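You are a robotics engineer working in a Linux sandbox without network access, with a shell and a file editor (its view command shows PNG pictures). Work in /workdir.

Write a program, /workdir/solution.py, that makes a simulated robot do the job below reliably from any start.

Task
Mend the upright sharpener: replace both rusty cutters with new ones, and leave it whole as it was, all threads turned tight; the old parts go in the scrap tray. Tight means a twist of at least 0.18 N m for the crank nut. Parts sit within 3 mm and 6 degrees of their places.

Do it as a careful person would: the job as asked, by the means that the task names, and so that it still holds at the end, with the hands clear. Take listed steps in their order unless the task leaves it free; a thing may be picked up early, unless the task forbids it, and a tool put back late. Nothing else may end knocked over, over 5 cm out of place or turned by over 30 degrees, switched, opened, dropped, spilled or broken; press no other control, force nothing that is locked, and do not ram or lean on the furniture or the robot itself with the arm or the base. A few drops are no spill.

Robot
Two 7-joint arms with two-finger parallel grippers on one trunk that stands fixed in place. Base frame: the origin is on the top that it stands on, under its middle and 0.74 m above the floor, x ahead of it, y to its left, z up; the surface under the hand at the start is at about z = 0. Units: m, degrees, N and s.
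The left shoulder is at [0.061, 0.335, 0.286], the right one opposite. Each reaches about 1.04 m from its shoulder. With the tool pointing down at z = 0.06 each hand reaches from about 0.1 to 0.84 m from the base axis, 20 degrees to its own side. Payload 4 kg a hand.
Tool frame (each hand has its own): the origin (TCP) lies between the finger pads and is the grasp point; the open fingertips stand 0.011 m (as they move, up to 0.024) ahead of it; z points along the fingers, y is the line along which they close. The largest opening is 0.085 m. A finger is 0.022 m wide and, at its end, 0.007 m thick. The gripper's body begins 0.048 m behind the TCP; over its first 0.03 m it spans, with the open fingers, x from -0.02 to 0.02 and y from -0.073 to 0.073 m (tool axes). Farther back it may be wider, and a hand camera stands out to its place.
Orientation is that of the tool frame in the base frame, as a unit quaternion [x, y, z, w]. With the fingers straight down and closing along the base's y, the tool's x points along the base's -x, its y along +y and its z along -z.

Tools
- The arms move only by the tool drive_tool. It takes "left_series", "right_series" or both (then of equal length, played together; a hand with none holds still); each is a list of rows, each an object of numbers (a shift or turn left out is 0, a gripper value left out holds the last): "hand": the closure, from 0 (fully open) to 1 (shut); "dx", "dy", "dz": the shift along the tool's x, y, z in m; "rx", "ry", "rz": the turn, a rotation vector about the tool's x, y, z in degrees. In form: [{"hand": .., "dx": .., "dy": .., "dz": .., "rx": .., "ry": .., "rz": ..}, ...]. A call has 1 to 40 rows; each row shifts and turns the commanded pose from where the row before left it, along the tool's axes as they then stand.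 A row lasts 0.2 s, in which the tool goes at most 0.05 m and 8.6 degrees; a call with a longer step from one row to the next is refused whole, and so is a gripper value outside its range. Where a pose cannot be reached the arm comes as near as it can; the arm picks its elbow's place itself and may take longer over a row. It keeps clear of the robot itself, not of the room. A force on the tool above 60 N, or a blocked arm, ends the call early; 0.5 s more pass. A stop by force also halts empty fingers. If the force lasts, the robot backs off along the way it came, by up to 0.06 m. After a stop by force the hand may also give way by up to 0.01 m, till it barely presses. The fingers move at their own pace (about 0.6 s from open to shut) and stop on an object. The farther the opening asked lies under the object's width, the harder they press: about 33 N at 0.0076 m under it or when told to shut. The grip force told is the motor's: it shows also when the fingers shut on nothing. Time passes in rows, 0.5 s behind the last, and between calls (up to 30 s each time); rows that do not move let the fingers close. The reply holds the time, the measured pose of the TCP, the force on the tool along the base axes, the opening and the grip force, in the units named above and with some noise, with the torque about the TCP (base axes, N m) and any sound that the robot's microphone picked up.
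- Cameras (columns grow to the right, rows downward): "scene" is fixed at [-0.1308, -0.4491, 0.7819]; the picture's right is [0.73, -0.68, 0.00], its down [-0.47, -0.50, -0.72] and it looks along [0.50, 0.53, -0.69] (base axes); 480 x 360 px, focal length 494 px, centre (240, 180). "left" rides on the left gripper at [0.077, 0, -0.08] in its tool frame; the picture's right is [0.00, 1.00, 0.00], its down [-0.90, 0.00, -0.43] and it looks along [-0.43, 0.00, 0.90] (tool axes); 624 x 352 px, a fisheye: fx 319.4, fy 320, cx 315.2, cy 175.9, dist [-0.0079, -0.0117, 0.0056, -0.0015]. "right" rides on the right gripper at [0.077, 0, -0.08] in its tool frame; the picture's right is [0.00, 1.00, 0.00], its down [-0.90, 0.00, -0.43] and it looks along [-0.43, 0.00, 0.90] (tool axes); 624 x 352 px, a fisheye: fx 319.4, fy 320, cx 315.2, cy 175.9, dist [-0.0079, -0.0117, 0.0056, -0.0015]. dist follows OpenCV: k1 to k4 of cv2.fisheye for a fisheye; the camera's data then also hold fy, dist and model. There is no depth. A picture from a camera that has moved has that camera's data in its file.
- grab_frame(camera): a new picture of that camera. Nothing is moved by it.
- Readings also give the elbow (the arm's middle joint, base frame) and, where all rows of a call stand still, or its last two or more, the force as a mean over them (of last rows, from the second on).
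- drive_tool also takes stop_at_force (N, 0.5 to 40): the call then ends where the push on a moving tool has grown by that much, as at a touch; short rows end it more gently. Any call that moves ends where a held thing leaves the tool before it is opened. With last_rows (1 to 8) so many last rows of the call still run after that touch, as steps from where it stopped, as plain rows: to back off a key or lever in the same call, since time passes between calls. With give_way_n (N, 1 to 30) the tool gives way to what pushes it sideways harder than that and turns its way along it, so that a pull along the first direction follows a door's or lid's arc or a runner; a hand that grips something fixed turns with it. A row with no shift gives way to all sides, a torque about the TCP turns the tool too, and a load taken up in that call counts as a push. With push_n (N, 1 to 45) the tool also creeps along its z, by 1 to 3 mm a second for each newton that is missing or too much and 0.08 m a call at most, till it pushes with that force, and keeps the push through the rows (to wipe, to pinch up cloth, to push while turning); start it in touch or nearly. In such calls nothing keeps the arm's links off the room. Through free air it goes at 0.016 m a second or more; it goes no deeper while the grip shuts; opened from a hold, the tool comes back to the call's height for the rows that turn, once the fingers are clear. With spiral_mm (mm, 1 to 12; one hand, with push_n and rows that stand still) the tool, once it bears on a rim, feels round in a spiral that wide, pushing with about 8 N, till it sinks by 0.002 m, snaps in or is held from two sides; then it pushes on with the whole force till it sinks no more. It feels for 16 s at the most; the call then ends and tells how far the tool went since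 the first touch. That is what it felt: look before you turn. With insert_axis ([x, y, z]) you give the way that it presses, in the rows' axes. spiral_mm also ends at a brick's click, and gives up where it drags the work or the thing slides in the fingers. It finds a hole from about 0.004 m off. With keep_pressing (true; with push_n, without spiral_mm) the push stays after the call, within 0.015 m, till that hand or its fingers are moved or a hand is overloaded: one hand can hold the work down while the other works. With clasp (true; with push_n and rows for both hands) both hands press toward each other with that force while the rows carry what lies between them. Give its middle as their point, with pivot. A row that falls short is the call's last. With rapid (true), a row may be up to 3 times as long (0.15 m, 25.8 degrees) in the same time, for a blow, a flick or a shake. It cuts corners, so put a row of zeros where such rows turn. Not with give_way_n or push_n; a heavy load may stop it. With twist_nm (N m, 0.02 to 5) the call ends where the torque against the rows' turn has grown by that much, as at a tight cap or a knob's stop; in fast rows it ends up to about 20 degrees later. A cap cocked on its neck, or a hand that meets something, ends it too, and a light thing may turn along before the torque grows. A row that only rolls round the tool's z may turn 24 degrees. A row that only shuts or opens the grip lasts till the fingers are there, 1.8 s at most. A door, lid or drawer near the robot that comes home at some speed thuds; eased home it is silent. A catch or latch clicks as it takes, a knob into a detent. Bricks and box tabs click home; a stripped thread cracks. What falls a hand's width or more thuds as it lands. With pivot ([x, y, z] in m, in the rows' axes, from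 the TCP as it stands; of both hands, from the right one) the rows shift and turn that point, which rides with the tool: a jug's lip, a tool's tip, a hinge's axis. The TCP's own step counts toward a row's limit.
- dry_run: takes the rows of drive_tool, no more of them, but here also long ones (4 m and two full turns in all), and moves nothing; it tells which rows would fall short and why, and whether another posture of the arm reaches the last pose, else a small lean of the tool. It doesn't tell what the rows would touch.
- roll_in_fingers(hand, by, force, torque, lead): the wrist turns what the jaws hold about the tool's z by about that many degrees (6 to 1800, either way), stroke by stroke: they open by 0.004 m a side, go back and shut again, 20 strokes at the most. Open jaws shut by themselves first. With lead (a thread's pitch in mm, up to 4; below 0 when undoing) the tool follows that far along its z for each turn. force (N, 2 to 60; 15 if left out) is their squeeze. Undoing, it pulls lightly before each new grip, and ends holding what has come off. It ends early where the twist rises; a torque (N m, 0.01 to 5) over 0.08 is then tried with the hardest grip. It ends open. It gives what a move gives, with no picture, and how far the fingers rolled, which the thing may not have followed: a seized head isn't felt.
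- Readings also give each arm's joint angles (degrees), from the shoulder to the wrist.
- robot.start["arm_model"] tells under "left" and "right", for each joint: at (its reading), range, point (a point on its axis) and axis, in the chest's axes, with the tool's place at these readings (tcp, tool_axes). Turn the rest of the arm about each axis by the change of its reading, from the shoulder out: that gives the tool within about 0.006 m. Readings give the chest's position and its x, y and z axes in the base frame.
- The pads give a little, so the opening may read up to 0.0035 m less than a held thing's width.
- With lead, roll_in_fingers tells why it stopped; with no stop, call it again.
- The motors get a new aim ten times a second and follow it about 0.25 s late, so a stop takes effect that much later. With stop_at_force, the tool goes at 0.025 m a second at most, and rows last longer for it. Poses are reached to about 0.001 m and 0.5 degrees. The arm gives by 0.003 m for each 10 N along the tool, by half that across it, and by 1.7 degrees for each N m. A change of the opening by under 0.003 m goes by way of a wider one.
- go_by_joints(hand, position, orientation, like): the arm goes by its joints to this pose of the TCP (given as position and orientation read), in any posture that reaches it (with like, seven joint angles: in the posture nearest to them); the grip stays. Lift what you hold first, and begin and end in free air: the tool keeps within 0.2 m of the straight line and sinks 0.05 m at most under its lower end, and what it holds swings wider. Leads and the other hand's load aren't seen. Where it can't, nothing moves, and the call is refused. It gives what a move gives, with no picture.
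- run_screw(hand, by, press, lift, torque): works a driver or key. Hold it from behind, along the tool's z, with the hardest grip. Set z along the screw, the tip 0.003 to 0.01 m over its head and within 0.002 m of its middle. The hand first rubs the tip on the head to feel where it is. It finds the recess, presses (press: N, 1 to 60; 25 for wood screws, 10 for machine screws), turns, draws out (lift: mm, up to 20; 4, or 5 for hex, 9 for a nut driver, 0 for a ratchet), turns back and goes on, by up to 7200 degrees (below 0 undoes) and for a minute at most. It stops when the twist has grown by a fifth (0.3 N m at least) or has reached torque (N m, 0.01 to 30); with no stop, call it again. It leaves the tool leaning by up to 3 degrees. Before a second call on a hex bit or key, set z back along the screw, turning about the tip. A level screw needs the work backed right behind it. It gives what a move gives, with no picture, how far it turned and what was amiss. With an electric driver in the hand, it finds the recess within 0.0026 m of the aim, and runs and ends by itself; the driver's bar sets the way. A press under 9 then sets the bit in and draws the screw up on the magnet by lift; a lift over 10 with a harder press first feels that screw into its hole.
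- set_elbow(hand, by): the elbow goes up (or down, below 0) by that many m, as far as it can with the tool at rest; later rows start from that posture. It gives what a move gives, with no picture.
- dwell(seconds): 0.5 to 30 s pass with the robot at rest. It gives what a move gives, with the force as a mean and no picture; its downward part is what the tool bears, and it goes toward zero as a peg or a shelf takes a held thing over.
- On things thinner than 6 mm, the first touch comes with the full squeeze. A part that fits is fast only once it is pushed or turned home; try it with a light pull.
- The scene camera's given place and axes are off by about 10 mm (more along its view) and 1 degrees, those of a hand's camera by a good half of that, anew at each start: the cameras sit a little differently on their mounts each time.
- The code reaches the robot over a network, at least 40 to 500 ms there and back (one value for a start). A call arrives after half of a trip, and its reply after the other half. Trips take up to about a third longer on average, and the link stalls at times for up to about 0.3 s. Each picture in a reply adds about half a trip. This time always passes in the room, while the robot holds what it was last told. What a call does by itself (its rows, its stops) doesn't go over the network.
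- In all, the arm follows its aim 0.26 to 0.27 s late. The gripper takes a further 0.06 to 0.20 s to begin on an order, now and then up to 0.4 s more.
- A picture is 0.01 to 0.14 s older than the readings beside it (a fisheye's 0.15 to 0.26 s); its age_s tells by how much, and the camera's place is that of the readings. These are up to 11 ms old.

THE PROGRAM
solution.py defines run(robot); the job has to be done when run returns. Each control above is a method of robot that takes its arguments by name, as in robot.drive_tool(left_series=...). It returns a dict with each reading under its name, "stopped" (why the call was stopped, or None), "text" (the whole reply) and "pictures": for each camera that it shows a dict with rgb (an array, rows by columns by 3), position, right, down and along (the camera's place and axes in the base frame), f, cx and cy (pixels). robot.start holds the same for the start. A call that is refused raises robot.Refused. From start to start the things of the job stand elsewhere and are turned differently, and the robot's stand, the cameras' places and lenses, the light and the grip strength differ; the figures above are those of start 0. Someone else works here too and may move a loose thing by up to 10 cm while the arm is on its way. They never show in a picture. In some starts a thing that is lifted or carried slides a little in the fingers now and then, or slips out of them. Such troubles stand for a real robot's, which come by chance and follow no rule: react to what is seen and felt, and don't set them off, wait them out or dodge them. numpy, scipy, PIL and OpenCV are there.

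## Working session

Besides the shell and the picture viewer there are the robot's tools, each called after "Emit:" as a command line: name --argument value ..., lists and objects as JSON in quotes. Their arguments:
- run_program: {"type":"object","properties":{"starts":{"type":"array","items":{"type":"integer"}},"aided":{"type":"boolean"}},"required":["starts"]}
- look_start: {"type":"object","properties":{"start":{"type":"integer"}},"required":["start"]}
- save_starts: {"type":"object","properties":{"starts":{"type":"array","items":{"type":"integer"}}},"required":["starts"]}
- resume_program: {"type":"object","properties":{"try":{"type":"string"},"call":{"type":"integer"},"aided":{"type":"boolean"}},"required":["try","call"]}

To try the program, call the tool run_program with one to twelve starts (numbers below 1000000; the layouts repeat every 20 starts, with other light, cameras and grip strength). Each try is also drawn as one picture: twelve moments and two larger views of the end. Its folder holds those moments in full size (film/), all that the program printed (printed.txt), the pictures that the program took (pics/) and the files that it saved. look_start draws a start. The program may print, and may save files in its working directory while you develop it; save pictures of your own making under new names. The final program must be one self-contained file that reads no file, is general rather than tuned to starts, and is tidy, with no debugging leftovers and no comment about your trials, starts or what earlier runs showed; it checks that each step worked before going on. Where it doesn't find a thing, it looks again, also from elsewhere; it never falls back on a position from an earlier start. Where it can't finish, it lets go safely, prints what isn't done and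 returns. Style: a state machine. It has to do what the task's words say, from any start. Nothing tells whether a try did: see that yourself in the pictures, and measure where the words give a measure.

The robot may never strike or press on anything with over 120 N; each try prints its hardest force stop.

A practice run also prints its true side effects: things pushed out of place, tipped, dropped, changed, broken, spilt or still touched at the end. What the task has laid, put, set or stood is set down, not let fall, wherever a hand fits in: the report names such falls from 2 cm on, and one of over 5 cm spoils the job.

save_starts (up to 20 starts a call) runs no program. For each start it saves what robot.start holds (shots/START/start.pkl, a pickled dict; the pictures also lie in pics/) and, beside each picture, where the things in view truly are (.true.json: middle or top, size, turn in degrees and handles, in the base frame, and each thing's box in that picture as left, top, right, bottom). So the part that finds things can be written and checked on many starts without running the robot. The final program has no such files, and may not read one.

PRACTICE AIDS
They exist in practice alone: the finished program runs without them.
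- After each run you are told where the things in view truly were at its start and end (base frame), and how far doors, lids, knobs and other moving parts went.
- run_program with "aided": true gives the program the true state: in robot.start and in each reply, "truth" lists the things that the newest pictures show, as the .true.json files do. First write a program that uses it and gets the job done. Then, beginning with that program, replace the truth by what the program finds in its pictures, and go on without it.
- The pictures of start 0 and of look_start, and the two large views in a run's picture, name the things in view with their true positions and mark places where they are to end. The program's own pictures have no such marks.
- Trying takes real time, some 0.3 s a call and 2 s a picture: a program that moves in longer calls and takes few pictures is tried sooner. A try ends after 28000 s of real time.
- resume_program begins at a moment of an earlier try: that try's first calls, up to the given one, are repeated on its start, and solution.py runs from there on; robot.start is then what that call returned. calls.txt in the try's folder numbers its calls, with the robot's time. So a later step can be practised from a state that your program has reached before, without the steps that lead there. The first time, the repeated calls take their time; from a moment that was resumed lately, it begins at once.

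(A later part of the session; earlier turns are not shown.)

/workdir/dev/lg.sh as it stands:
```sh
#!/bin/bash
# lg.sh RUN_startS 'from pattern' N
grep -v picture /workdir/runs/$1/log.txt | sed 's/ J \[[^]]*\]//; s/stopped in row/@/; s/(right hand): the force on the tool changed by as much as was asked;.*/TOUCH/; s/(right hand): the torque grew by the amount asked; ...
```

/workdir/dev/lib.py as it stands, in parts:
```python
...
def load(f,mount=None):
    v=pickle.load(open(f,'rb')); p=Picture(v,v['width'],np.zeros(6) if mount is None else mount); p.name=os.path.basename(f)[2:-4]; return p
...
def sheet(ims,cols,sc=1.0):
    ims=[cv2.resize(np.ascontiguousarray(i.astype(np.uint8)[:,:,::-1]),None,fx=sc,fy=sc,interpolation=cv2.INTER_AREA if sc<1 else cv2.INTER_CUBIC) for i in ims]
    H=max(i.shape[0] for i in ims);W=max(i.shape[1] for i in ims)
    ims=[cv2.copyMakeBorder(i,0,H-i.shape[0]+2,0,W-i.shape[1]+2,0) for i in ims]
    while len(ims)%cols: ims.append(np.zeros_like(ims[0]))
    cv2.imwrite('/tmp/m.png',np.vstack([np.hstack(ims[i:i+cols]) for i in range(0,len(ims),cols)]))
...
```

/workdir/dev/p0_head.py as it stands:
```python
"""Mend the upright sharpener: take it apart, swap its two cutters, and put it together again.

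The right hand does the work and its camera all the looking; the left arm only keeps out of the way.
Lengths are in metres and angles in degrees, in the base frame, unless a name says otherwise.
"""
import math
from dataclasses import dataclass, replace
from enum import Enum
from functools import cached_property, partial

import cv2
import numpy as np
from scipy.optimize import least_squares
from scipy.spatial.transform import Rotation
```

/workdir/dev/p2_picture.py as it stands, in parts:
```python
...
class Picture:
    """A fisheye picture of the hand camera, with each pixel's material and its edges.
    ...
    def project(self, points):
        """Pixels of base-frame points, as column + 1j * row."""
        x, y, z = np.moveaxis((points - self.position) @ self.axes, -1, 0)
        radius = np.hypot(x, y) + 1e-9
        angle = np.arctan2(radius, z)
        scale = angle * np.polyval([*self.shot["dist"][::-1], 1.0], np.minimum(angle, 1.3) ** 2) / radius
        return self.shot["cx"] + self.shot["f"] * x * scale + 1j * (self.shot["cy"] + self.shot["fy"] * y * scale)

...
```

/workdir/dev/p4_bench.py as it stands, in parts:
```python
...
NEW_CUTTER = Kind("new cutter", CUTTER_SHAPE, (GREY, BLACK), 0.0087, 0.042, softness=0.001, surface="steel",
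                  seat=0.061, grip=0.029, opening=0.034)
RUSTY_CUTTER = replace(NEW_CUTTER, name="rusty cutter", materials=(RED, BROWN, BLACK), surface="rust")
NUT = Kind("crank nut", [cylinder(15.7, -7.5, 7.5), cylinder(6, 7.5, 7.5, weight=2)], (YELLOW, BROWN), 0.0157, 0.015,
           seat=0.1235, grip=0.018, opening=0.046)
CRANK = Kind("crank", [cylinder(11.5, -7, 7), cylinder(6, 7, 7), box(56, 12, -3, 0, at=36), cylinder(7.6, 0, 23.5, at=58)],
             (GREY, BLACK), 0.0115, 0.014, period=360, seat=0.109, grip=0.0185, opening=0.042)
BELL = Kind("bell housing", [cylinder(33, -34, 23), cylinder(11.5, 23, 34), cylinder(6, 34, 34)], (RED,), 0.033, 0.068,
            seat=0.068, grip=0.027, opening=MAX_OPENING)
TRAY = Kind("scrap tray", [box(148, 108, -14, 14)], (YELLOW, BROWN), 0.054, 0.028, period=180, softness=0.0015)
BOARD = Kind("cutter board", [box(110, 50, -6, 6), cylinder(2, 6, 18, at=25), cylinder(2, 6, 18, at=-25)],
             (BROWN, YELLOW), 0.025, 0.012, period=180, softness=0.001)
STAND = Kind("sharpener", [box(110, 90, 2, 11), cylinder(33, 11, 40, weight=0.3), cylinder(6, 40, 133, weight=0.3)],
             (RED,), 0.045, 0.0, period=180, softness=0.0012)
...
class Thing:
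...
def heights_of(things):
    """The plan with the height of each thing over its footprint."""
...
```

```bash
cd /workdir/dev && ./lg.sh 019_start15 '> fit_crank' 40 200; echo; ./lg.sh 019_start2 '> fit_nut' 75 190
```

```text
> fit_crank
> mount crank [ 0.3294 -0.0201  0.109 ] y-89
> fetch crank [ 0.3294 -0.0201  0.109 ] y-89
> pick crank [ 0.3958 -0.1804  0.007 ] y-90
> close_in crank [ 0.3958 -0.1804  0.007 ] y-90
  #214 [444]  1r  [0.329, -0.0203, 0.1611] y-90.2 p0.1 F [-0.3, 1.4, -1.1] Tz -0.02 w 0.0851  
  #215 [446]  6r  [0.3948, -0.181, 0.161] y-90.3 p0.2 F [0.2, -0.3, -0.2] Tz -0.02 w 0.0413  
  #216 [447]  1r  [0.3949, -0.1808, 0.1612] y-90.3 p0.1 F [0.0, 0.1, 0.3] Tz 0.0 w 0.0413  
  fit crank 0.64 [ 0.396  -0.1795  0.007 ] y-90.0 shift [0.1 0.9] err [-0.  27.5] -90.0 0
  #218 [452]  3r {'saf': 6.0} [0.3959, -0.1791, 0.066] y-90.3 p0.1 F [0.1, 0.9, -0.7] Tz -0.02 w 0.0413  
  #219 [453]  1r  [0.396, -0.179, 0.066] y-90.3 p0.1 F [0.8, 0.1, 0.4] Tz -0.04 w 0.0413  
  fit crank 0.68 [ 0.3958 -0.1803  0.007 ] y-90.2 shift [-0.2 -0.8] err [-0.2 26.7] -90.0 0
> grasp crank [ 0.3958 -0.1803  0.007 ] y-90
  #221 [456]  2r {'saf': 4.0} [0.3961, -0.1797, 0.0253] y-90.3 p0.1 F [-0.1, 0.1, 0.0] Tz 0.0 w 0.041  
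  #222 [457]  1r  [0.3961, -0.1798, 0.0252] y-90.3 p0.0 F [-0.2, 0.3, 0.1] Tz -0.03 w 0.0229  
> hold crank [ 0.3958 -0.1803  0.007 ] y-90
  load Pose(position=array([-0.0005, -0.    ,  0.0182]), yaw=0.0, pitch=0) 0.0229
  #223 [459]  1r {'saf': 15.0} [0.3955, -0.18, 0.0448] y-90.3 p-0.0 F [-0.6, -1.3, -0.8] Tz -0.03 w 0.0229  
> mounting_yaw crank [ 0.3294 -0.0201  0.109 ] y-89
< mounting_yaw -89.5
< fetch -89.5
  #224 [460]  4r  [0.3951, -0.1795, 0.1749] y-90.3 p-0.2 F [-0.1, 0.6, -0.7] Tz 0.01 w 0.0  
! TROUBLE in mount the crank slipped from the fingers
! TROUBLE in fit_crank the crank slipped from the fingers
> recover
> let_go
  #225 [462]  1r  [0.3952, -0.1795, 0.1746] y-90.3 p-0.3 F [-0.9, 0.1, -1.0] Tz 0.02 w 0.0299  
  #226 [463]  1r {'saf': 20.0} [0.3951, -0.1798, 0.1803] y-90.3 p-0.3 F [-0.4, 0.7, -0.3] Tz -0.04 w 0.0299  
> survey
  #227 [465]  7r  [0.3967, -0.3602, 0.2797] y-50.2 p-0.1 F [0.2, 0.1, -0.5] Tz 0.02 w 0.0  
  #228 [466]  1r  [0.3968, -0.3601, 0.2799] y-50.2 p-0.1 F [-0.1, 0.0, -0.6] Tz -0.01 w 0.0  
  #230 [470]  16r  [0.3978, -0.2797, 0.2802] y-170.0 p-0.1 F [0.2, -1.0, 0.1] Tz -0.01 w 0.0  
  #231 [471]  1r  [0.3978, -0.2798, 0.2799] y-169.9 p-0.1 F [0.5, 0.9, -0.9] Tz 0.02 w 0.0  
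  #233 [474]  7r  [0.3571, -0.0596, 0.2605] y-180.2 p0.1 F [0.7, -0.9, -0.1] Tz 0.03 w 0.0  
  #234 [475]  1r  [0.3572, -0.0598, 0.2608] y-180.2 p0.1 F [-0.4, -1.0, -0.1] Tz -0.02 w 0.0  
  #236 [478]  8r  [0.3371, 0.1795, 0.2598] y-180.2 p0.1 F [0.3, 0.1, -0.1] Tz 0.02 w 0.0  
  #237 [479]  1r  [0.3371, 0.1792, 0.26] y-180.2 p0.1 F [-0.5, 0.4, 0.6] Tz -0.02 w 0.0  
  #239 [481]  6r  [0.2477, 0.2098, 0.26] y-140.1 p0.1 F [-0.2, 0.1, -0.3] Tz -0.02 w 0.0  
  #240 [482]  1r  [0.2478, 0.2098, 0.2602] y-140.1 p0.1 F [-0.4, -0.3, 0.2] Tz 0.0 w 0.0  
  #242 [487]  19r  [0.2571, 0.1399, 0.2498] y-0.1 p15.1 F [-0.6, -0.3, 0.1] Tz -0.01 w 0.0  

> fit_nut
> mount crank nut [0.3293 0.0306 0.1345] y-90
> fetch crank nut [0.3293 0.0306 0.1345] y-90
> pick crank nut [0.2025 0.0861 0.0075] y-88
> close_in crank nut [0.2025 0.0861 0.0075] y-88
  #269 [627]  1r  [0.3311, 0.0252, 0.1705] y-88.2 p0.9 F [-0.6, -0.4, 0.3] Tz -0.03 w 0.042  
  #270 [628]  5r  [0.2018, 0.086, 0.1721] y-88.4 p0.0 F [-0.1, -0.5, 0.4] Tz 0.01 w 0.0461  
  #271 [630]  1r  [0.2021, 0.0858, 0.172] y-88.4 p0.1 F [-0.1, -0.9, 0.5] Tz 0.0 w 0.0461  
  fit crank nut 0.66 [0.2025 0.0866 0.0075] y-88.0 shift [0.  0.5] err [-0.5  0.6] 77.0 0
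  #273 [635]  3r {'saf': 6.0} [0.2023, 0.0858, 0.0665] y-88.4 p0.2 F [0.2, 0.4, -0.2] Tz 0.03 w 0.0461  
  #274 [636]  1r  [0.2026, 0.0858, 0.0669] y-88.4 p0.1 F [-0.5, 0.6, 0.6] Tz -0.02 w 0.0461  
  fit crank nut 0.66 [0.2024 0.0858 0.0075] y-88.0 shift [-0.2 -0.8] err [-0.7 -0.2] 77.0 0
> grasp crank nut [0.2024 0.0858 0.0075] y-88
  #276 [640]  2r {'saf': 4.0} [0.2019, 0.0868, 0.0257] y-87.7 p-0.4 F [0.6, 0.3, 0.2] Tz 0.0 w 0.0461  
  #277 [641]  1r  [0.2017, 0.0867, 0.0257] y-87.7 p-0.5 F [0.2, -0.2, 0.1] Tz 0.02 w 0.0309  
> hold crank nut [0.2024 0.0858 0.0075] y-88
  load Pose(position=array([-0.0009,  0.    ,  0.0182]), yaw=-1.4210854715202004e-14, pitch=0) 0.0309
  #278 [643]  1r {'saf': 15.0} [0.2019, 0.0869, 0.046] y-87.7 p-0.4 F [-0.8, -0.3, -1.2] Tz -0.04 w 0.0309  
> mounting_yaw crank nut [0.3293 0.0306 0.1345] y-90
< mounting_yaw -90.0615
< fetch -90.0615
  #279 [645]  4r  [0.2011, 0.0865, 0.1763] y-87.7 p0.1 F [0.3, 0.1, -0.8] Tz -0.03 w 0.0309  
  #280 [646]  5r  [0.3276, 0.0315, 0.1762] y-90.2 p0.0 F [0.1, 0.5, 0.2] Tz -0.02 w 0.0309  
  #281 [648]  1r {'saf': 6.0} [0.328, 0.0315, 0.1698] y-90.2 p0.0 F [-0.9, 0.5, -0.6] Tz 0.02 w 0.0309  
> touch
  #282 [649]  1r {'saf': 5.0} [0.3283, 0.0307, 0.1585] y-90.2 p0.2 F [0.3, -0.3, -0.6] Tz 0.01 w 0.0309  
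  #283 [650]  9r {'saf': 3.0} [0.3289, 0.0306, 0.1577] y-90.2 p0.2 F [0.9, -0.3, -0.4] Tz 0.0 w 0.0309 @ 3 TOUCH
< touch 0.005
  #284 [658]  2r {'push_n': 8, 'spiral_mm': 5} [0.3301, 0.0298, 0.1522] y-90.3 p1.5 F [-0.2, -1.0, 0.7] Tz 0.02 w 0.0309 @ 2 (right hand): it sank and bears again, or is held from two sides;
> release
  #285 [659]  1r  [0.3301, 0.0298, 0.1521] y-90.3 p0.9 F [0.7, -0.3, 0.6] Tz -0.03 w 0.0464  
  #286 [662]  1r {'saf': 6.0} [0.3287, 0.0292, 0.1929] y-90.3 p0.9 F [-0.1, 0.2, -0.1] Tz 0.01 w 0.0464  
> confirm crank nut [0.3293 0.0306 0.1345] y-90
  #287 [663]  1r  [0.3285, 0.0293, 0.1925] y-90.3 p0.9 F [-0.8, -0.2, -0.2] Tz 0.0 w 0.0464  
  confirm crank nut 0.54 [ 0.6 -0.6] -90.1
> feel_top
  #289 [665]  2r  [0.3292, 0.0307, 0.1772] y-90.2 p0.0 F [-0.4, 0.5, 0.0] Tz -0.03 w 0.0001  
> touch
  #290 [666]  1r {'saf': 5.0} [0.329, 0.031, 0.1729] y-90.0 p-0.1 F [0.2, -0.4, -0.7] Tz 0.01 w 0.0001  
  #291 [668]  12r {'saf': 3.0} [0.3305, 0.0315, 0.1655] y-90.0 p-0.1 F [-0.4, -0.5, 0.5] Tz 0.02 w 0.0001 @ 6 TOUCH
< touch 0.0105
  #292 [670]  1r  [0.3304, 0.0299, 0.1765] y-90.2 p0.0 F [-0.1, -0.3, 0.9] Tz 0.01 w 0.0001  
< feel_top 0.1415
> round_the_nut
  #293 [673]  14r  [0.3289, 0.0302, 0.1708] y8.8 p0.3 F [0.1, 0.6, 0.0] Tz -0.03 w 0.0457  
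  #294 [675]  1r {'saf': 6.0} [0.3288, 0.0306, 0.1517] y8.7 p-0.2 F [-0.5, 0.8, -0.7] Tz -0.02 w 0.0457  
> start_thread
  #295 [677]  1r  [0.3291, 0.03, 0.1518] y8.6 p-0.2 F [0.5, -1.9, 0.6] Tz 0.02 w 0.0315  
  #296 [685]  14r {'push_n': 4, 'twist_nm': 0.12} [0.3302, 0.0295, 0.1502] y-261.5 p-0.4 F [1.5, -1.6, 2.9] Tz -0.04 w 0.0315  
> nut_is_fast
  #297 [686]  2r  [0.3301, 0.0295, 0.1502] y-261.5 p-0.3 F [3.5, -2.6, 0.1] Tz -0.02 w 0.0315  
< nut_is_fast 0.0
> touch
  #298 [687]  1r {'saf': 5.0} [0.3302, 0.0295, 0.1502] y-261.6 p-0.4 F [3.7, 0.3, 0.5] Tz 0.01 w 0.0315  
  #299 [689]  4r {'saf': 3.0} [0.3302, 0.0295, 0.1502] y-261.6 p-0.4 F [0.9, -0.2, -0.8] Tz -0.03 w 0.0315 @ 3 TOUCH
< touch -0.0002
  #300 [690]  1r  [0.3293, 0.0309, 0.15] y-261.2 p-0.2 F [0.0, 0.3, 0.0] Tz 0.02 w 0.0455  
  #301 [695]  14r  [0.3299, 0.0299, 0.151] y9.2 p0.2 F [-0.1, -0.7, 0.8] Tz -0.02 w 0.0455  
  #302 [696]  1r {'saf': 6.0} [0.3285, 0.0313, 0.1518] y9.1 p0.4 F [0.1, 0.4, 0.4] Tz -0.01 w 0.0455  
  #303 [698]  1r  [0.3289, 0.0299, 0.152] y9.1 p0.4 F [1.0, -2.8, 0.3] Tz -0.01 w 0.0319  
  #304 [706]  14r {'push_n': 4, 'twist_nm': 0.12} [0.33, 0.0291, 0.1501] y-261.2 p-0.2 F [2.3, -4.8, 2.7] Tz -0.02 w 0.0309  
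> nut_is_fast
  #305 [707]  2r  [0.33, 0.0292, 0.1501] y-261.5 p-0.0 F [5.0, -2.8, -0.4] Tz 0.03 w 0.0309  
< nut_is_fast 0.0
> touch
  #306 [708]  1r {'saf': 5.0} [0.3299, 0.0292, 0.1501] y-261.5 p0.0 F [4.6, -3.5, -0.3] Tz 0.04 w 0.0309  
  #307 [710]  4r {'saf': 3.0} [0.33, 0.0291, 0.1501] y-261.2 p-0.2 F [0.7, 0.2, -0.4] Tz 0.01 w 0.0309 @ 3 TOUCH
< touch -0.0004
  #308 [711]  1r  [0.33, 0.0291, 0.1501] y-261.2 p-0.2 F [0.5, 0.6, -0.2] Tz 0.02 w 0.0465  
  #309 [716]  14r  [0.3299, 0.0289, 0.1502] y8.8 p-0.0 F [0.0, -0.2, 0.2] Tz 0.03 w 0.0465  
  #310 [717]  1r {'saf': 6.0} [0.3299, 0.0299, 0.1514] y8.6 p0.1 F [0.3, -0.7, 0.3] Tz -0.01 w 0.0465  
  #311 [718]  1r  [0.3299, 0.0298, 0.1513] y8.6 p0.1 F [-0.7, -0.3, -0.1] Tz 0.04 w 0.0311  
  #312 [726]  14r {'push_n': 4, 'twist_nm': 0.12} [0.3301, 0.0298, 0.1498] y-261.4 p-0.2 F [-1.8, -2.5, 3.1] Tz 0.02 w 0.0311  
> nut_is_fast
  #313 [728]  2r  [0.33, 0.0298, 0.1498] y-261.4 p-0.2 F [2.0, -1.6, -1.5] Tz -0.02 w 0.0311  
```

```bash
cd /workdir/dev && ls ../runs/019_start15 | head -8; ls ../runs/019_start15/film ../runs/019_start15/*.png; python3 - <<'P'
import pickle
f=open('/workdir/runs/019_start15/calls.pkl','rb')
n,name,k,l=pickle.load(f)
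n,name,k,l=pickle.load(f)
print(l.keys()); print(l['text'][:1500])
P
```

```text
calls.pkl
calls.txt
film
film.png
k_013.pkl
k_044.pkl
k_057.pkl
k_070.pkl
../runs/019_start15/film.png

../runs/019_start15/film:
00_0s.png
01_24s.png
02_66s.png
03_101s.png
04_134s.png
05_176s.png
06_262s.png
07_335s.png
08_415s.png
09_518s.png
10_716s.png
11_795s.png
dict_keys(['stopped', 'text', 'clock', 'left_position', 'left_orientation', 'left_contact_force', 'left_wrist_torque', 'left_grip_width', 'left_gripper_force', 'left_joint angles', 'left_elbow', 'right_position', 'right_orientation', 'right_contact_force', 'right_wrist_torque', 'right_grip_width', 'right_gripper_force', 'right_joint angles', 'right_elbow', 'chest position', 'chest axes', 'truth'])
clock: 4.9
left_position: [0.3993, 0.5803, 0.3502]
left_orientation: [0.886, -0.463, 0.001, 0.002]
left_contact_force: [-0.2, 0.7, 0.4]
left_wrist_torque: [0.02, -0.01, -0.01]
left_grip_width: 0.0852
left_gripper_force: 0.1
left_joint angles: [-36.5, 15.1, 0.2, 80.8, -0.2, 84.3, 92.0]
left_elbow: [0.1449, 0.3996, 0.692]
right_position: [0.4292, -0.1649, 0.3411]
right_orientation: [0.0, 1.0, 0.0, 0.0]
right_contact_force: [-1.1, -1.0, 0.1]
right_wrist_torque: [-0.02, 0.0, 0.0]
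right_grip_width: 0.0851
right_gripper_force: 0.0
right_joint angles: [-11.1, 18.8, -49.1, 84.3, 14.2, 83.3, 141.9]
right_elbow: [0.1829, -0.363, 0.6854]
chest position: [0.0001, -0.0001, 0.2859]
chest axes: [[1.0, 0.0, 0.0], [0.0, 1.0, 0.0], [0.0, 0.0, 1.0]]
```

```bash
cd /workdir/dev && for s in 2 3 6 7 8 9 10 14 16 17; do echo == $s; ./lg.sh 019_start$s '> start_thread' 14 150 | grep -v '^[<>]' | head -5; done; ./lg.sh 019_start2 '#312' 50 170
```

```text
== 2
  #295 [677]  1r  [0.3291, 0.03, 0.1518] y8.6 p-0.2 F [0.5, -1.9, 0.6] Tz 0.02 w 0.0315  
  #296 [685]  14r {'push_n': 4, 'twist_nm': 0.12} [0.3302, 0.0295, 0.1502] y-261.5 p-0.4 F [1.5, -1.6, 2.9] Tz -0.04 w 0.0315  
  #297 [686]  2r  [0.3301, 0.0295, 0.1502] y-261.5 p-0.3 F [3.5, -2.6, 0.1] Tz -0.02 w 0.0315  
  #298 [687]  1r {'saf': 5.0} [0.3302, 0.0295, 0.1502] y-261.6 p-0.4 F [3.7, 0.3, 0.5] Tz 0.01 w 0.0315  
  #299 [689]  4r {'saf': 3.0} [0.3302, 0.0295, 0.1502] y-261.6 p-0.4 F [0.9, -0.2, -0.8] Tz -0.03 w 0.0315 @ 3 TOUCH
== 3
  #260 [533]  1r  [0.3298, -0.0702, 0.1512] y-0.7 p0.1 F [0.1, -0.6, 0.1] Tz -0.03 w 0.0318  
  #261 [541]  14r {'push_n': 4, 'twist_nm': 0.12} [0.3298, -0.0705, 0.1489] y88.7 p-0.1 F [-0.5, 0.3, 4.3] Tz 0.01 w 0.0318  
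  #262 [542]  3r  [0.3299, -0.0705, 0.1489] y88.9 p0.1 F [2.5, 0.8, 0.1] Tz -0.01 w 0.0318  
  #263 [543]  1r {'saf': 5.0} [0.3299, -0.0705, 0.1489] y88.9 p0.1 F [0.7, 1.3, -0.2] Tz -0.02 w 0.0318  
  #264 [545]  4r {'saf': 3.0} [0.3299, -0.0705, 0.1489] y89.0 p0.1 F [-1.0, 0.0, -0.3] Tz 0.0 w 0.0318 @ 4 TOUCH
== 6
  #259 [531]  1r  [0.2793, -0.02, 0.1519] y9.5 p-0.2 F [0.7, -3.0, 1.2] Tz 0.04 w 0.0318  
  #260 [539]  14r {'push_n': 4, 'twist_nm': 0.12} [0.2803, -0.0205, 0.1507] y-260.6 p0.1 F [-0.1, -2.8, 2.8] Tz -0.01 w 0.0319  
  #261 [540]  2r  [0.2803, -0.0205, 0.1507] y-260.8 p0.2 F [0.7, -2.4, -3.6] Tz 0.01 w 0.0319  
  #262 [541]  1r  [0.2803, -0.0205, 0.1507] y-260.3 p-0.0 F [-0.5, -2.9, 0.1] Tz 0.01 w 0.0319  
  #263 [543]  1r  [0.2804, -0.0192, 0.1515] y-260.3 p-0.0 F [-0.1, 0.4, -0.3] Tz 0.02 w 0.0459  
== 7
  #260 [498]  1r  [0.2796, -0.0701, 0.1519] y5.7 p0.1 F [-0.2, 0.4, 0.1] Tz -0.02 w 0.0316  
  #261 [506]  14r {'push_n': 4, 'twist_nm': 0.12} [0.2798, -0.0704, 0.1506] y-264.6 p0.1 F [-1.4, -1.4, 5.5] Tz 0.03 w 0.0312  
  #262 [507]  3r  [0.2798, -0.0704, 0.1506] y-264.6 p0.1 F [2.4, 0.2, -5.1] Tz -0.03 w 0.0312  
  #263 [508]  1r  [0.2798, -0.0704, 0.1506] y-264.4 p0.1 F [1.8, 1.3, -6.0] Tz -0.01 w 0.0312  
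  #264 [511]  1r  [0.2798, -0.0703, 0.1485] y-264.4 p0.1 F [0.0, -0.6, 0.5] Tz -0.02 w 0.0461  
== 8
  #261 [582]  1r  [0.3288, -0.1699, 0.1515] y-13.4 p-0.4 F [-0.1, -0.8, -0.5] Tz 0.02 w 0.0323  
  #262 [590]  14r {'push_n': 4, 'twist_nm': 0.12} [0.3297, -0.1711, 0.1492] y76.4 p-0.1 F [1.5, -0.5, 2.8] Tz 0.04 w 0.0323  
  #263 [591]  2r  [0.3298, -0.1711, 0.1492] y76.4 p-0.1 F [3.0, -1.7, 0.8] Tz 0.04 w 0.0323  
  #264 [592]  1r {'saf': 5.0} [0.3297, -0.1711, 0.1492] y76.4 p-0.1 F [4.8, -0.1, -0.9] Tz -0.06 w 0.0323  
  #265 [594]  5r {'saf': 3.0} [0.3298, -0.1711, 0.1491] y76.2 p-0.0 F [0.8, 0.2, -0.1] Tz 0.0 w 0.0323 @ 4 TOUCH
== 9
  #297 [607]  1r  [0.2805, -0.0701, 0.1518] y5.5 p-0.0 F [-0.7, -3.4, 0.7] Tz -0.02 w 0.0318  
  #298 [615]  14r {'push_n': 4, 'twist_nm': 0.12} [0.2799, -0.0693, 0.1501] y-264.4 p0.1 F [-0.9, -1.9, 3.2] Tz 0.06 w 0.0307  
  #299 [616]  2r  [0.2799, -0.0693, 0.1501] y-264.3 p0.1 F [-1.4, -2.2, -3.0] Tz -0.01 w 0.0307  
  #300 [617]  1r {'saf': 5.0} [0.2799, -0.0693, 0.1501] y-264.3 p0.1 F [-1.0, -2.4, -3.1] Tz -0.04 w 0.0307  
  #301 [618]  4r {'saf': 3.0} [0.2798, -0.0693, 0.1501] y-264.4 p-0.2 F [-1.9, -1.6, -0.6] Tz -0.02 w 0.0307 @ 3 TOUCH
== 10
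  #257 [524]  1r  [0.3292, 0.0798, 0.1529] y12.1 p-0.3 F [0.2, -0.8, -0.1] Tz 0.01 w 0.0319  
  #258 [531]  14r {'push_n': 4, 'twist_nm': 0.12} [0.3302, 0.0795, 0.1514] y-258.1 p0.2 F [-0.9, -2.8, 4.1] Tz 0.03 w 0.0319  
  #259 [533]  3r  [0.3302, 0.0795, 0.1514] y-258.0 p0.3 F [1.9, -2.1, -0.8] Tz -0.02 w 0.0319  
  #260 [534]  1r {'saf': 5.0} [0.3302, 0.0794, 0.1514] y-258.0 p0.0 F [2.0, -2.5, 0.4] Tz 0.02 w 0.0319  
  #261 [535]  4r {'saf': 3.0} [0.3302, 0.0794, 0.1514] y-258.1 p-0.2 F [-0.7, -2.0, -0.3] Tz -0.02 w 0.0319 @ 4 TOUCH
== 14
  #297 [588]  1r  [0.3293, -0.02, 0.1521] y4.0 p-0.0 F [-0.1, -0.7, -0.8] Tz -0.01 w 0.0312  
  #298 [595]  14r {'push_n': 4, 'twist_nm': 0.12} [0.3299, -0.0205, 0.1507] y-266.4 p0.0 F [0.9, -2.6, 5.2] Tz 0.05 w 0.0312  
  #299 [596]  3r  [0.3299, -0.0205, 0.1507] y-266.3 p-0.1 F [2.8, 0.8, -3.9] Tz -0.02 w 0.0312  
  #300 [597]  1r  [0.3299, -0.0205, 0.1507] y-266.3 p0.1 F [2.6, -2.0, 0.0] Tz -0.01 w 0.0312  
  #301 [598]  1r  [0.33, -0.0195, 0.1531] y-266.3 p0.2 F [-0.2, 0.1, -0.6] Tz 0.02 w 0.0462  
== 16
  #259 [519]  1r  [0.279, -0.1199, 0.1525] y-0.7 p-0.1 F [-0.2, -2.7, -0.5] Tz -0.01 w 0.0321  
  #260 [526]  14r {'push_n': 4, 'twist_nm': 0.12} [0.2799, -0.1208, 0.151] y89.0 p-0.0 F [1.7, -3.5, 2.4] Tz 0.02 w 0.0321  
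  #261 [528]  2r  [0.2799, -0.1208, 0.1511] y89.4 p-0.0 F [2.6, -1.7, -0.4] Tz -0.01 w 0.0321  
  #262 [528]  1r {'saf': 5.0} [0.28, -0.1207, 0.1511] y89.1 p0.1 F [1.7, -1.4, -0.8] Tz 0.02 w 0.0321  
  #263 [530]  4r {'saf': 3.0} [0.2799, -0.1207, 0.1511] y89.0 p0.1 F [2.3, -1.6, 0.4] Tz 0.02 w 0.0321 @ 4 TOUCH
== 17
  #295 [648]  1r  [0.3304, -0.1699, 0.151] y-13.6 p-0.1 F [-1.2, -4.3, 1.1] Tz 0.0 w 0.0322  
  #296 [656]  14r {'push_n': 4, 'twist_nm': 0.12} [0.3301, -0.1696, 0.149] y76.8 p0.4 F [-1.8, -1.8, 5.4] Tz 0.04 w 0.0322  
  #297 [658]  3r  [0.3301, -0.1696, 0.149] y76.4 p0.3 F [0.0, -3.0, -0.3] Tz 0.03 w 0.0322  
  #298 [659]  1r {'saf': 5.0} [0.3301, -0.1696, 0.149] y76.7 p0.3 F [0.0, -3.4, -1.4] Tz -0.03 w 0.0322  
  #299 [660]  5r {'saf': 3.0} [0.3301, -0.1696, 0.149] y76.8 p0.3 F [-1.4, -0.5, 0.0] Tz -0.01 w 0.0322 @ 4 TOUCH
  #312 [726]  14r {'push_n': 4, 'twist_nm': 0.12} [0.3301, 0.0298, 0.1498] y-261.4 p-0.2 F [-1.8, -2.5, 3.1] Tz 0.02 w 0.0311  
> nut_is_fast
  #313 [728]  2r  [0.33, 0.0298, 0.1498] y-261.4 p-0.2 F [2.0, -1.6, -1.5] Tz -0.02 w 0.0311  
< nut_is_fast 0.0
> touch
  #314 [729]  1r {'saf': 5.0} [0.33, 0.0298, 0.1498] y-261.4 p-0.2 F [1.2, 0.0, -2.7] Tz -0.01 w 0.0311  
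  #315 [730]  5r {'saf': 3.0} [0.33, 0.0298, 0.1498] y-261.4 p-0.2 F [-1.2, -1.4, 0.4] Tz -0.01 w 0.0311 @ 5 TOUCH
< touch -0.0007
  #316 [732]  1r  [0.3291, 0.0301, 0.1499] y-261.4 p-0.2 F [0.1, -0.3, -0.9] Tz -0.01 w 0.0466  
  #317 [737]  14r  [0.3301, 0.0305, 0.1493] y8.9 p0.4 F [0.2, 0.5, -0.5] Tz 0.01 w 0.0466  
  #318 [738]  1r {'saf': 6.0} [0.3285, 0.0307, 0.1523] y8.8 p0.4 F [-0.5, 0.2, -0.9] Tz 0.02 w 0.0466  
! TROUBLE in start_thread the nut does not catch the thread
! TROUBLE in fit_nut the nut does not catch the thread
> recover
> let_go
  #319 [739]  1r  [0.3285, 0.0306, 0.152] y8.8 p0.4 F [-0.5, -0.1, 0.1] Tz 0.0 w 0.0466  
  #320 [741]  1r {'saf': 20.0} [0.3285, 0.0307, 0.18] y8.8 p-0.0 F [-0.2, 0.4, -0.1] Tz -0.01 w 0.0466  
> survey
  #321 [744]  12r  [0.3965, -0.3593, 0.2803] y-50.1 p-0.1 F [-0.5, 0.1, 0.6] Tz 0.0 w 0.0001  
  #322 [746]  1r  [0.3966, -0.3589, 0.2802] y-50.1 p-0.3 F [-0.3, 0.6, 0.1] Tz -0.01 w 0.0001  
  #324 [750]  16r  [0.3979, -0.2797, 0.2807] y-170.0 p-0.0 F [-0.9, 0.5, 0.4] Tz -0.02 w 0.0001  
  #325 [752]  1r  [0.3978, -0.2798, 0.2805] y-170.0 p-0.0 F [0.7, 0.1, 0.1] Tz 0.0 w 0.0001  
  #327 [755]  7r  [0.3568, -0.0592, 0.2589] y-180.0 p0.2 F [-0.7, -0.1, -0.6] Tz 0.0 w 0.0001  
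  #328 [756]  1r  [0.3568, -0.059, 0.2595] y-180.0 p0.2 F [0.1, 0.1, -1.5] Tz 0.01 w 0.0001  
  #330 [759]  8r  [0.3373, 0.1808, 0.2596] y-180.0 p0.1 F [0.7, 0.0, -0.2] Tz -0.04 w 0.0001  
  #331 [760]  1r  [0.3373, 0.1807, 0.2596] y-180.1 p0.1 F [0.0, 0.1, -0.3] Tz -0.04 w 0.0001  
  #333 [763]  6r  [0.2491, 0.2088, 0.2591] y-140.1 p0.2 F [-0.1, 0.2, -0.5] Tz -0.02 w 0.0001  
  #334 [764]  1r  [0.2492, 0.2088, 0.2591] y-140.2 p0.1 F [0.1, 0.7, -0.7] Tz 0.02 w 0.0001  
  #336 [770]  19r  [0.2581, 0.1407, 0.2491] y0.1 p15.1 F [-0.4, 0.7, 0.4] Tz 0.0 w 0.0001  
  #337 [771]  1r  [0.2581, 0.1408, 0.2494] y-0.0 p15.1 F [0.9, -0.2, -0.1] Tz 0.05 w 0.0001  
  #339 [773]  6r  [0.2986, -0.0501, 0.2498] y-10.0 p14.7 F [-0.8, 0.3, 0.7] Tz 0.02 w 0.0001  
  #340 [774]  1r  [0.2984, -0.0501, 0.25] y-9.9 p14.6 F [-0.4, 0.7, 1.1] Tz 0.0 w 0.0001  
  #342 [778]  8r  [0.3165, -0.2585, 0.2408] y-59.8 p19.8 F [-0.5, 0.0, 0.4] Tz 0.01 w 0.0001  
  #343 [779]  1r  [0.3166, -0.2581, 0.2409] y-59.8 p19.8 F [-0.5, -0.7, -0.2] Tz -0.01 w 0.0001  
> views_of
  #345 [782]  9r  [0.3302, 0.032, 0.1762] y-16.4 p-0.2 F [-0.1, 0.3, 0.1] Tz 0.01 w 0.0459  
  #346 [784]  1r  [0.3303, 0.0316, 0.1764] y-16.4 p-0.1 F [-0.9, -0.2, 0.6] Tz 0.03 w 0.0459  
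  #348 [787]  11r  [0.3298, 0.0307, 0.1752] y-96.3 p-0.1 F [-0.3, 0.2, -0.2] Tz -0.02 w 0.0459  
  #349 [788]  1r  [0.3297, 0.0307, 0.175] y-96.2 p-0.1 F [1.1, -0.7, 0.1] Tz 0.0 w 0.0459  
  #351 [792]  11r  [0.3295, 0.0303, 0.1757] y-176.1 p0.2 F [-0.2, -0.3, -0.2] Tz 0.0 w 0.0459  
  #352 [794]  1r  [0.3295, 0.0305, 0.1756] y-176.1 p0.2 F [0.3, 0.1, -0.1] Tz -0.04 w 0.0459  
  #354 [797]  11r  [0.3297, 0.0306, 0.1759] y-256.2 p0.2 F [-0.7, 0.6, -1.3] Tz -0.03 w 0.0459  
  #355 [799]  1r  [0.3297, 0.0305, 0.1759] y-256.2 p0.2 F [-0.4, 0.3, 0.9] Tz 0.02 w 0.0459  
  #357 [804]  17r  [0.2949, -0.0108, 0.1728] y-129.7 p15.2 F [-0.4, 0.0, 0.3] Tz 0.01 w 0.0459  
  #358 [805]  1r  [0.2949, -0.0108, 0.1728] y-129.9 p15.1 F [-0.6, 0.1, 0.1] Tz 0.02 w 0.0459  
> take_stock
  stock 
     sharpener [0.3293 0.0306 0.    ] y-90  1.00 
     new cutter [0.3293 0.0131 0.061 ] y-0  1.00 
     new cutter [0.3293 0.0481 0.061 ] y-90  1.00 
```

```bash
cd /workdir/dev && python3 - <<'P'
exec(open('/workdir/dev/lib.py').read())
d='/workdir/runs/019_start15'
fs=sorted(glob.glob(d+'/v_*.pkl')); print(len(fs))
K=pickle.load(open(d+'/k_044.pkl','rb')); m=K['mount']
ims=[]
for f in fs[29:44]:
    v=pickle.load(open(f,'rb')); p=Picture(v,v['width'],m)
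    T=[t for t in v['truth'] if t['name']=='crank']
    print(os.path.basename(f),T[:1])
    if T:
        c=p.project(np.array(T[0]['centre']))
        M=np.array([[2,0,-2*(c.real-80)],[0,2,-2*(c.imag-70)]])
        ims.append(cv2.warpAffine(np.clip(255*(p.rgb/255)**0.75,0,255).astype(np.uint8),M,(320,280),flags=cv2.INTER_CUBIC))
sheet(ims,4)
P
```

```text
96
v_030.pkl [{'name': 'crank', 'centre': [0.396, -0.207, 0.016], 'size': [0.078, 0.023, 0.031], 'yaw': -90.0, 'tilt': 0, 'foot_top_z': [0.0, 0.031]}]
v_031.pkl [{'name': 'crank', 'centre': [0.396, -0.207, 0.016], 'size': [0.078, 0.023, 0.031], 'yaw': -90.0, 'tilt': 0, 'foot_top_z': [0.0, 0.031]}]
v_032.pkl [{'name': 'crank', 'centre': [0.361, -0.092, 0.015], 'size': [0.078, 0.023, 0.031], 'yaw': -81.0, 'tilt': 92, 'foot_top_z': [-0.005, 0.035]}]
v_033.pkl [{'name': 'crank', 'centre': [0.361, -0.092, 0.015], 'size': [0.078, 0.023, 0.031], 'yaw': -81.0, 'tilt': 92, 'foot_top_z': [-0.005, 0.035]}]
v_034.pkl [{'name': 'crank', 'centre': [0.361, -0.092, 0.015], 'size': [0.078, 0.023, 0.031], 'yaw': -81.0, 'tilt': 92, 'foot_top_z': [-0.005, 0.035]}]
v_035.pkl [{'name': 'crank', 'centre': [0.361, -0.092, 0.015], 'size': [0.078, 0.023, 0.031], 'yaw': -81.0, 'tilt': 92, 'foot_top_z': [-0.005, 0.035]}]
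v_036.pkl [{'name': 'crank', 'centre': [0.361, -0.092, 0.015], 'size': [0.078, 0.023, 0.031], 'yaw': -81.0, 'tilt': 92, 'foot_top_z': [-0.005, 0.035]}]
v_037.pkl [{'name': 'crank', 'centre': [0.361, -0.092, 0.015], 'size': [0.078, 0.023, 0.031], 'yaw': -81.0, 'tilt': 92, 'foot_top_z': [-0.005, 0.035]}]
v_038.pkl [{'name': 'crank', 'centre': [0.361, -0.092, 0.015], 'size': [0.078, 0.023, 0.031], 'yaw': -81.0, 'tilt': 92, 'foot_top_z': [-0.005, 0.035]}]
v_039.pkl [{'name': 'crank', 'centre': [0.361, -0.092, 0.015], 'size': [0.078, 0.023, 0.031], 'yaw': -81.0, 'tilt': 92, 'foot_top_z': [-0.005, 0.035]}]
v_040.pkl [{'name': 'crank', 'centre': [0.361, -0.092, 0.015], 'size': [0.078, 0.023, 0.031], 'yaw': -81.0, 'tilt': 92, 'foot_top_z': [-0.005, 0.035]}]
v_041.pkl [{'name': 'crank', 'centre': [0.361, -0.092, 0.015], 'size': [0.078, 0.023, 0.031], 'yaw': -81.0, 'tilt': 92, 'foot_top_z': [-0.005, 0.035]}]
v_042.pkl [{'name': 'crank', 'centre': [0.361, -0.092, 0.015], 'size': [0.078, 0.023, 0.031], 'yaw': -81.0, 'tilt': 92, 'foot_top_z': [-0.005, 0.035]}]
v_043.pkl [{'name': 'crank', 'centre': [0.361, -0.092, 0.015], 'size': [0.078, 0.023, 0.031], 'yaw': -81.0, 'tilt': 92, 'foot_top_z': [-0.005, 0.035]}]
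v_044.pkl [{'name': 'crank', 'centre': [0.361, -0.092, 0.015], 'size': [0.078, 0.023, 0.031], 'yaw': -81.0, 'tilt': 92, 'foot_top_z': [-0.005, 0.035]}]
```

View /tmp/m.png

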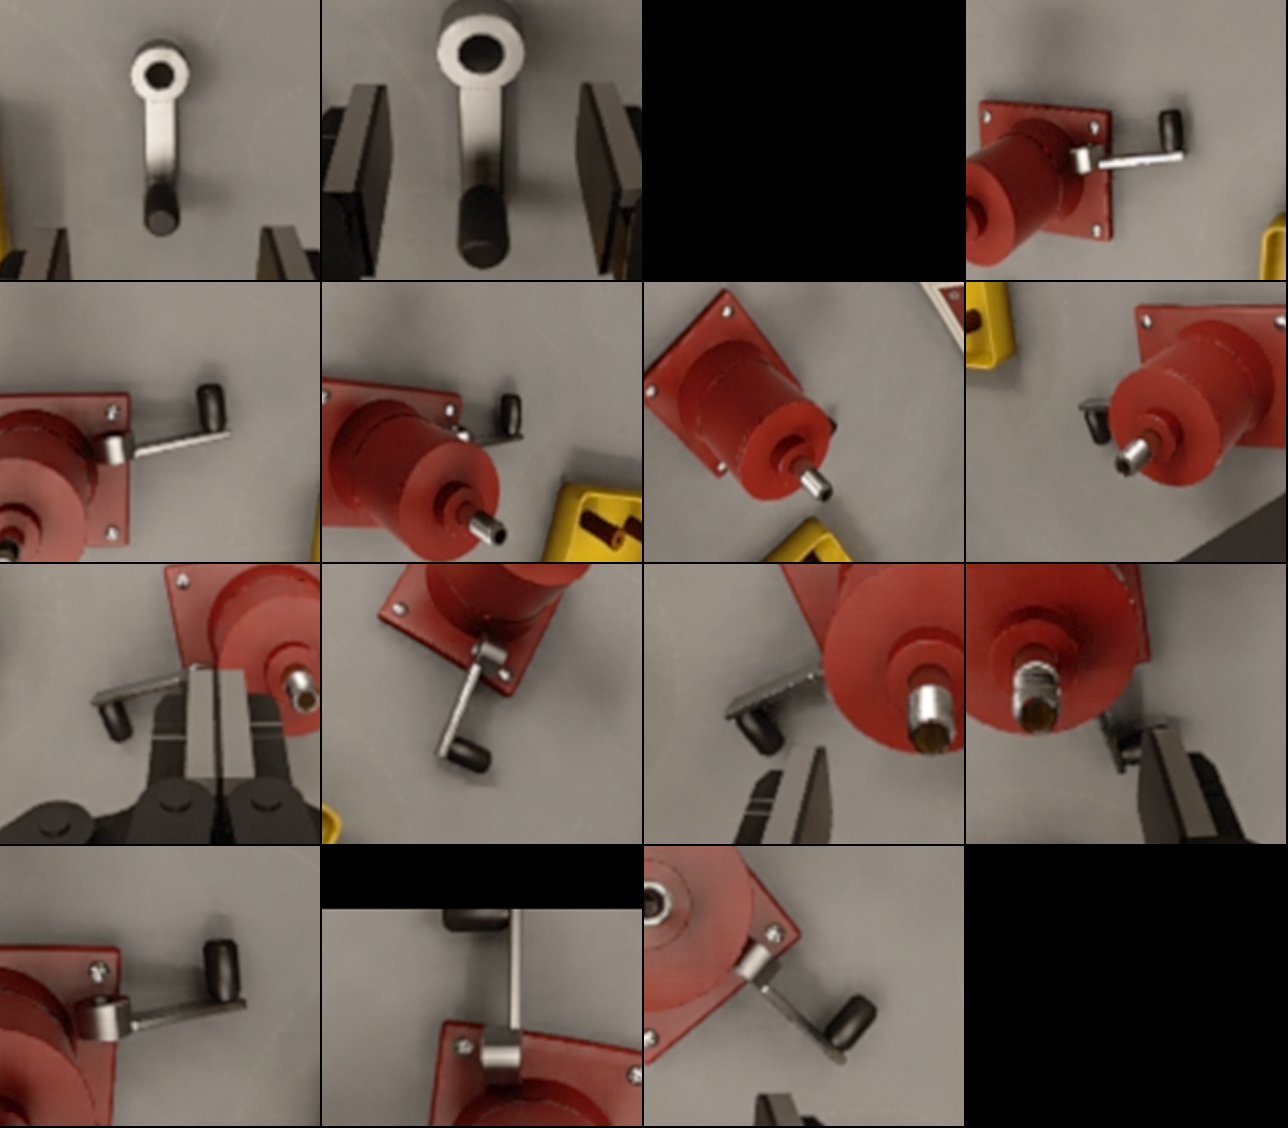

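```bash
cd /workdir/dev && cat > tr.py <<'P'
import pickle,sys
def calls(d):
    f=open('/workdir/runs/%s/calls.pkl'%d,'rb')
    while True:
        try: yield pickle.load(f)
        except EOFError: return
if __name__=='__main__':
    d=sys.argv[1]; names=sys.argv[2:]; last={}
    for n,name,k,l in calls(d):
        for t in l.get('truth') or []:
            if any(x==t['name'] or (x.endswith('*') and x[:-1] in t['name']) for x in names):
                v=(t.get('centre') or t.get('top'),t.get('yaw'),t.get('tilt'))
                if last.get(t['name'])!=v: print(n,t['name'],v,'hand',l['right_position']); last[t['name']]=v
P
python3 - <<'P'
import sys; sys.path.insert(0,'/workdir/dev')
from tr import calls
for n,name,k,l in calls('019_start15'):
    if n in (224,225): print([x for x in l['text'].split('\n') if not x.startswith(('left_','right_','chest','truth'))])
    if n==224: print([t['name'] for t in l['truth']])
P
python3 tr.py 019_start17 'leaflet*' crank | tail -30
```

```text
['clock: 460.5', "right joints allow a turn about the tool's z of: [240.0, -180.0]"]
['new cutter', 'new cutter', 'bell housing', 'crank', 'crank nut', 'rusty cutter', 'scrap tray', 'scrap tray', 'leaflet', 'leaflet', 'jumbo pencil', 'jumbo pencil', 'jumbo pencil', 'jumbo pencil', 'jumbo pencil', 'ferrule']
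['clock: 461.9', "right joints allow a turn about the tool's z of: [240.0, -180.0]"]
353 leaflet ([0.561, -0.306, 0.133], -100.0, 0) hand [0.3305, -0.17, 0.1775]
353 leaflet ([0.589, 0.42, 0.133], -90.0, 0) hand [0.3305, -0.17, 0.1775]
354 leaflet ([0.561, -0.306, 0.133], -100.0, 0) hand [0.3297, -0.1703, 0.1729]
354 leaflet ([0.589, 0.42, 0.133], -90.0, 0) hand [0.3297, -0.1703, 0.1729]
355 leaflet ([0.561, -0.306, 0.133], -100.0, 0) hand [0.3301, -0.1694, 0.157]
355 leaflet ([0.589, 0.42, 0.133], -90.0, 0) hand [0.3301, -0.1694, 0.157]
356 leaflet ([0.561, -0.306, 0.133], -100.0, 0) hand [0.3305, -0.1701, 0.1766]
356 leaflet ([0.589, 0.42, 0.133], -90.0, 0) hand [0.3305, -0.1701, 0.1766]
357 leaflet ([0.561, -0.306, 0.133], -100.0, 0) hand [0.3309, -0.1698, 0.1747]
357 leaflet ([0.589, 0.42, 0.133], -90.0, 0) hand [0.3309, -0.1698, 0.1747]
358 leaflet ([0.561, -0.306, 0.133], -100.0, 0) hand [0.331, -0.17, 0.1748]
358 leaflet ([0.589, 0.42, 0.133], -90.0, 0) hand [0.331, -0.17, 0.1748]
360 leaflet ([0.561, -0.306, 0.133], -100.0, 0) hand [0.3307, -0.1706, 0.1745]
360 leaflet ([0.589, 0.42, 0.133], -90.0, 0) hand [0.3307, -0.1706, 0.1745]
361 leaflet ([0.561, -0.306, 0.133], -100.0, 0) hand [0.3307, -0.1705, 0.1744]
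361 leaflet ([0.589, 0.42, 0.133], -90.0, 0) hand [0.3307, -0.1705, 0.1744]
363 leaflet ([0.561, -0.306, 0.133], -100.0, 0) hand [0.3307, -0.1701, 0.1754]
363 leaflet ([0.589, 0.42, 0.133], -90.0, 0) hand [0.3307, -0.1701, 0.1754]
364 leaflet ([0.561, -0.306, 0.133], -100.0, 0) hand [0.3308, -0.1701, 0.1754]
364 leaflet ([0.589, 0.42, 0.133], -90.0, 0) hand [0.3308, -0.1701, 0.1754]
366 leaflet ([0.561, -0.306, 0.133], -100.0, 0) hand [0.3315, -0.1705, 0.1756]
366 leaflet ([0.589, 0.42, 0.133], -90.0, 0) hand [0.3315, -0.1705, 0.1756]
367 leaflet ([0.561, -0.306, 0.133], -100.0, 0) hand [0.3315, -0.1705, 0.1755]
367 leaflet ([0.589, 0.42, 0.133], -90.0, 0) hand [0.3315, -0.1705, 0.1755]
369 leaflet ([0.561, -0.306, 0.133], -100.0, 0) hand [0.2967, -0.2115, 0.1736]
369 leaflet ([0.589, 0.42, 0.133], -90.0, 0) hand [0.2967, -0.2115, 0.1736]
370 leaflet ([0.561, -0.306, 0.133], -100.0, 0) hand [0.2967, -0.2116, 0.1736]
370 leaflet ([0.589, 0.42, 0.133], -90.0, 0) hand [0.2967, -0.2116, 0.1736]
372 leaflet ([0.561, -0.306, 0.133], -100.0, 0) hand [0.2964, -0.2127, 0.3021]
372 leaflet ([0.589, 0.42, 0.133], -90.0, 0) hand [0.2964, -0.2127, 0.3021]
```

```bash
cd /workdir/dev && ls ../runs/019_start5/k_*; python3 - <<'P'
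exec(open('/workdir/dev/lib.py').read())
d='/workdir/runs/019_start5'
ks=sorted(glob.glob(d+'/k_*.pkl'))
KINDS={k.name:k for k in (NEW_CUTTER,RUSTY_CUTTER,NUT,CRANK,BELL,TRAY,BOARD,STAND)}
ims=[]
for f in ks[:2]:
    K=pickle.load(open(f,'rb')); things=[Thing(KINDS[n],m,a) for n,m,a in K['things']]
    H=np.maximum(K['clutter'].astype(np.float32),0); T=heights_of(things)
    im=np.dstack([np.clip(H/0.27*255*2,0,255),np.clip(T/0.13*155+100*(T>0),0,255),(H>0)*120])[::-1,::-1]
    ims.append(cv2.resize(im[60:230,60:380],None,fx=2,fy=2,interpolation=cv2.INTER_NEAREST))
n=int(ks[1][-7:-4])
for i in (n-10,n-6):
    p=load(d+'/v_%03d.pkl'%i,K['mount']); ims.append(np.clip(255*(p.rgb/255)**0.75,0,255))
sheet(ims,2)
P
```

```text
../runs/019_start5/k_013.pkl
../runs/019_start5/k_044.pkl
../runs/019_start5/k_057.pkl
../runs/019_start5/k_070.pkl
../runs/019_start5/k_083.pkl
../runs/019_start5/k_096.pkl
```

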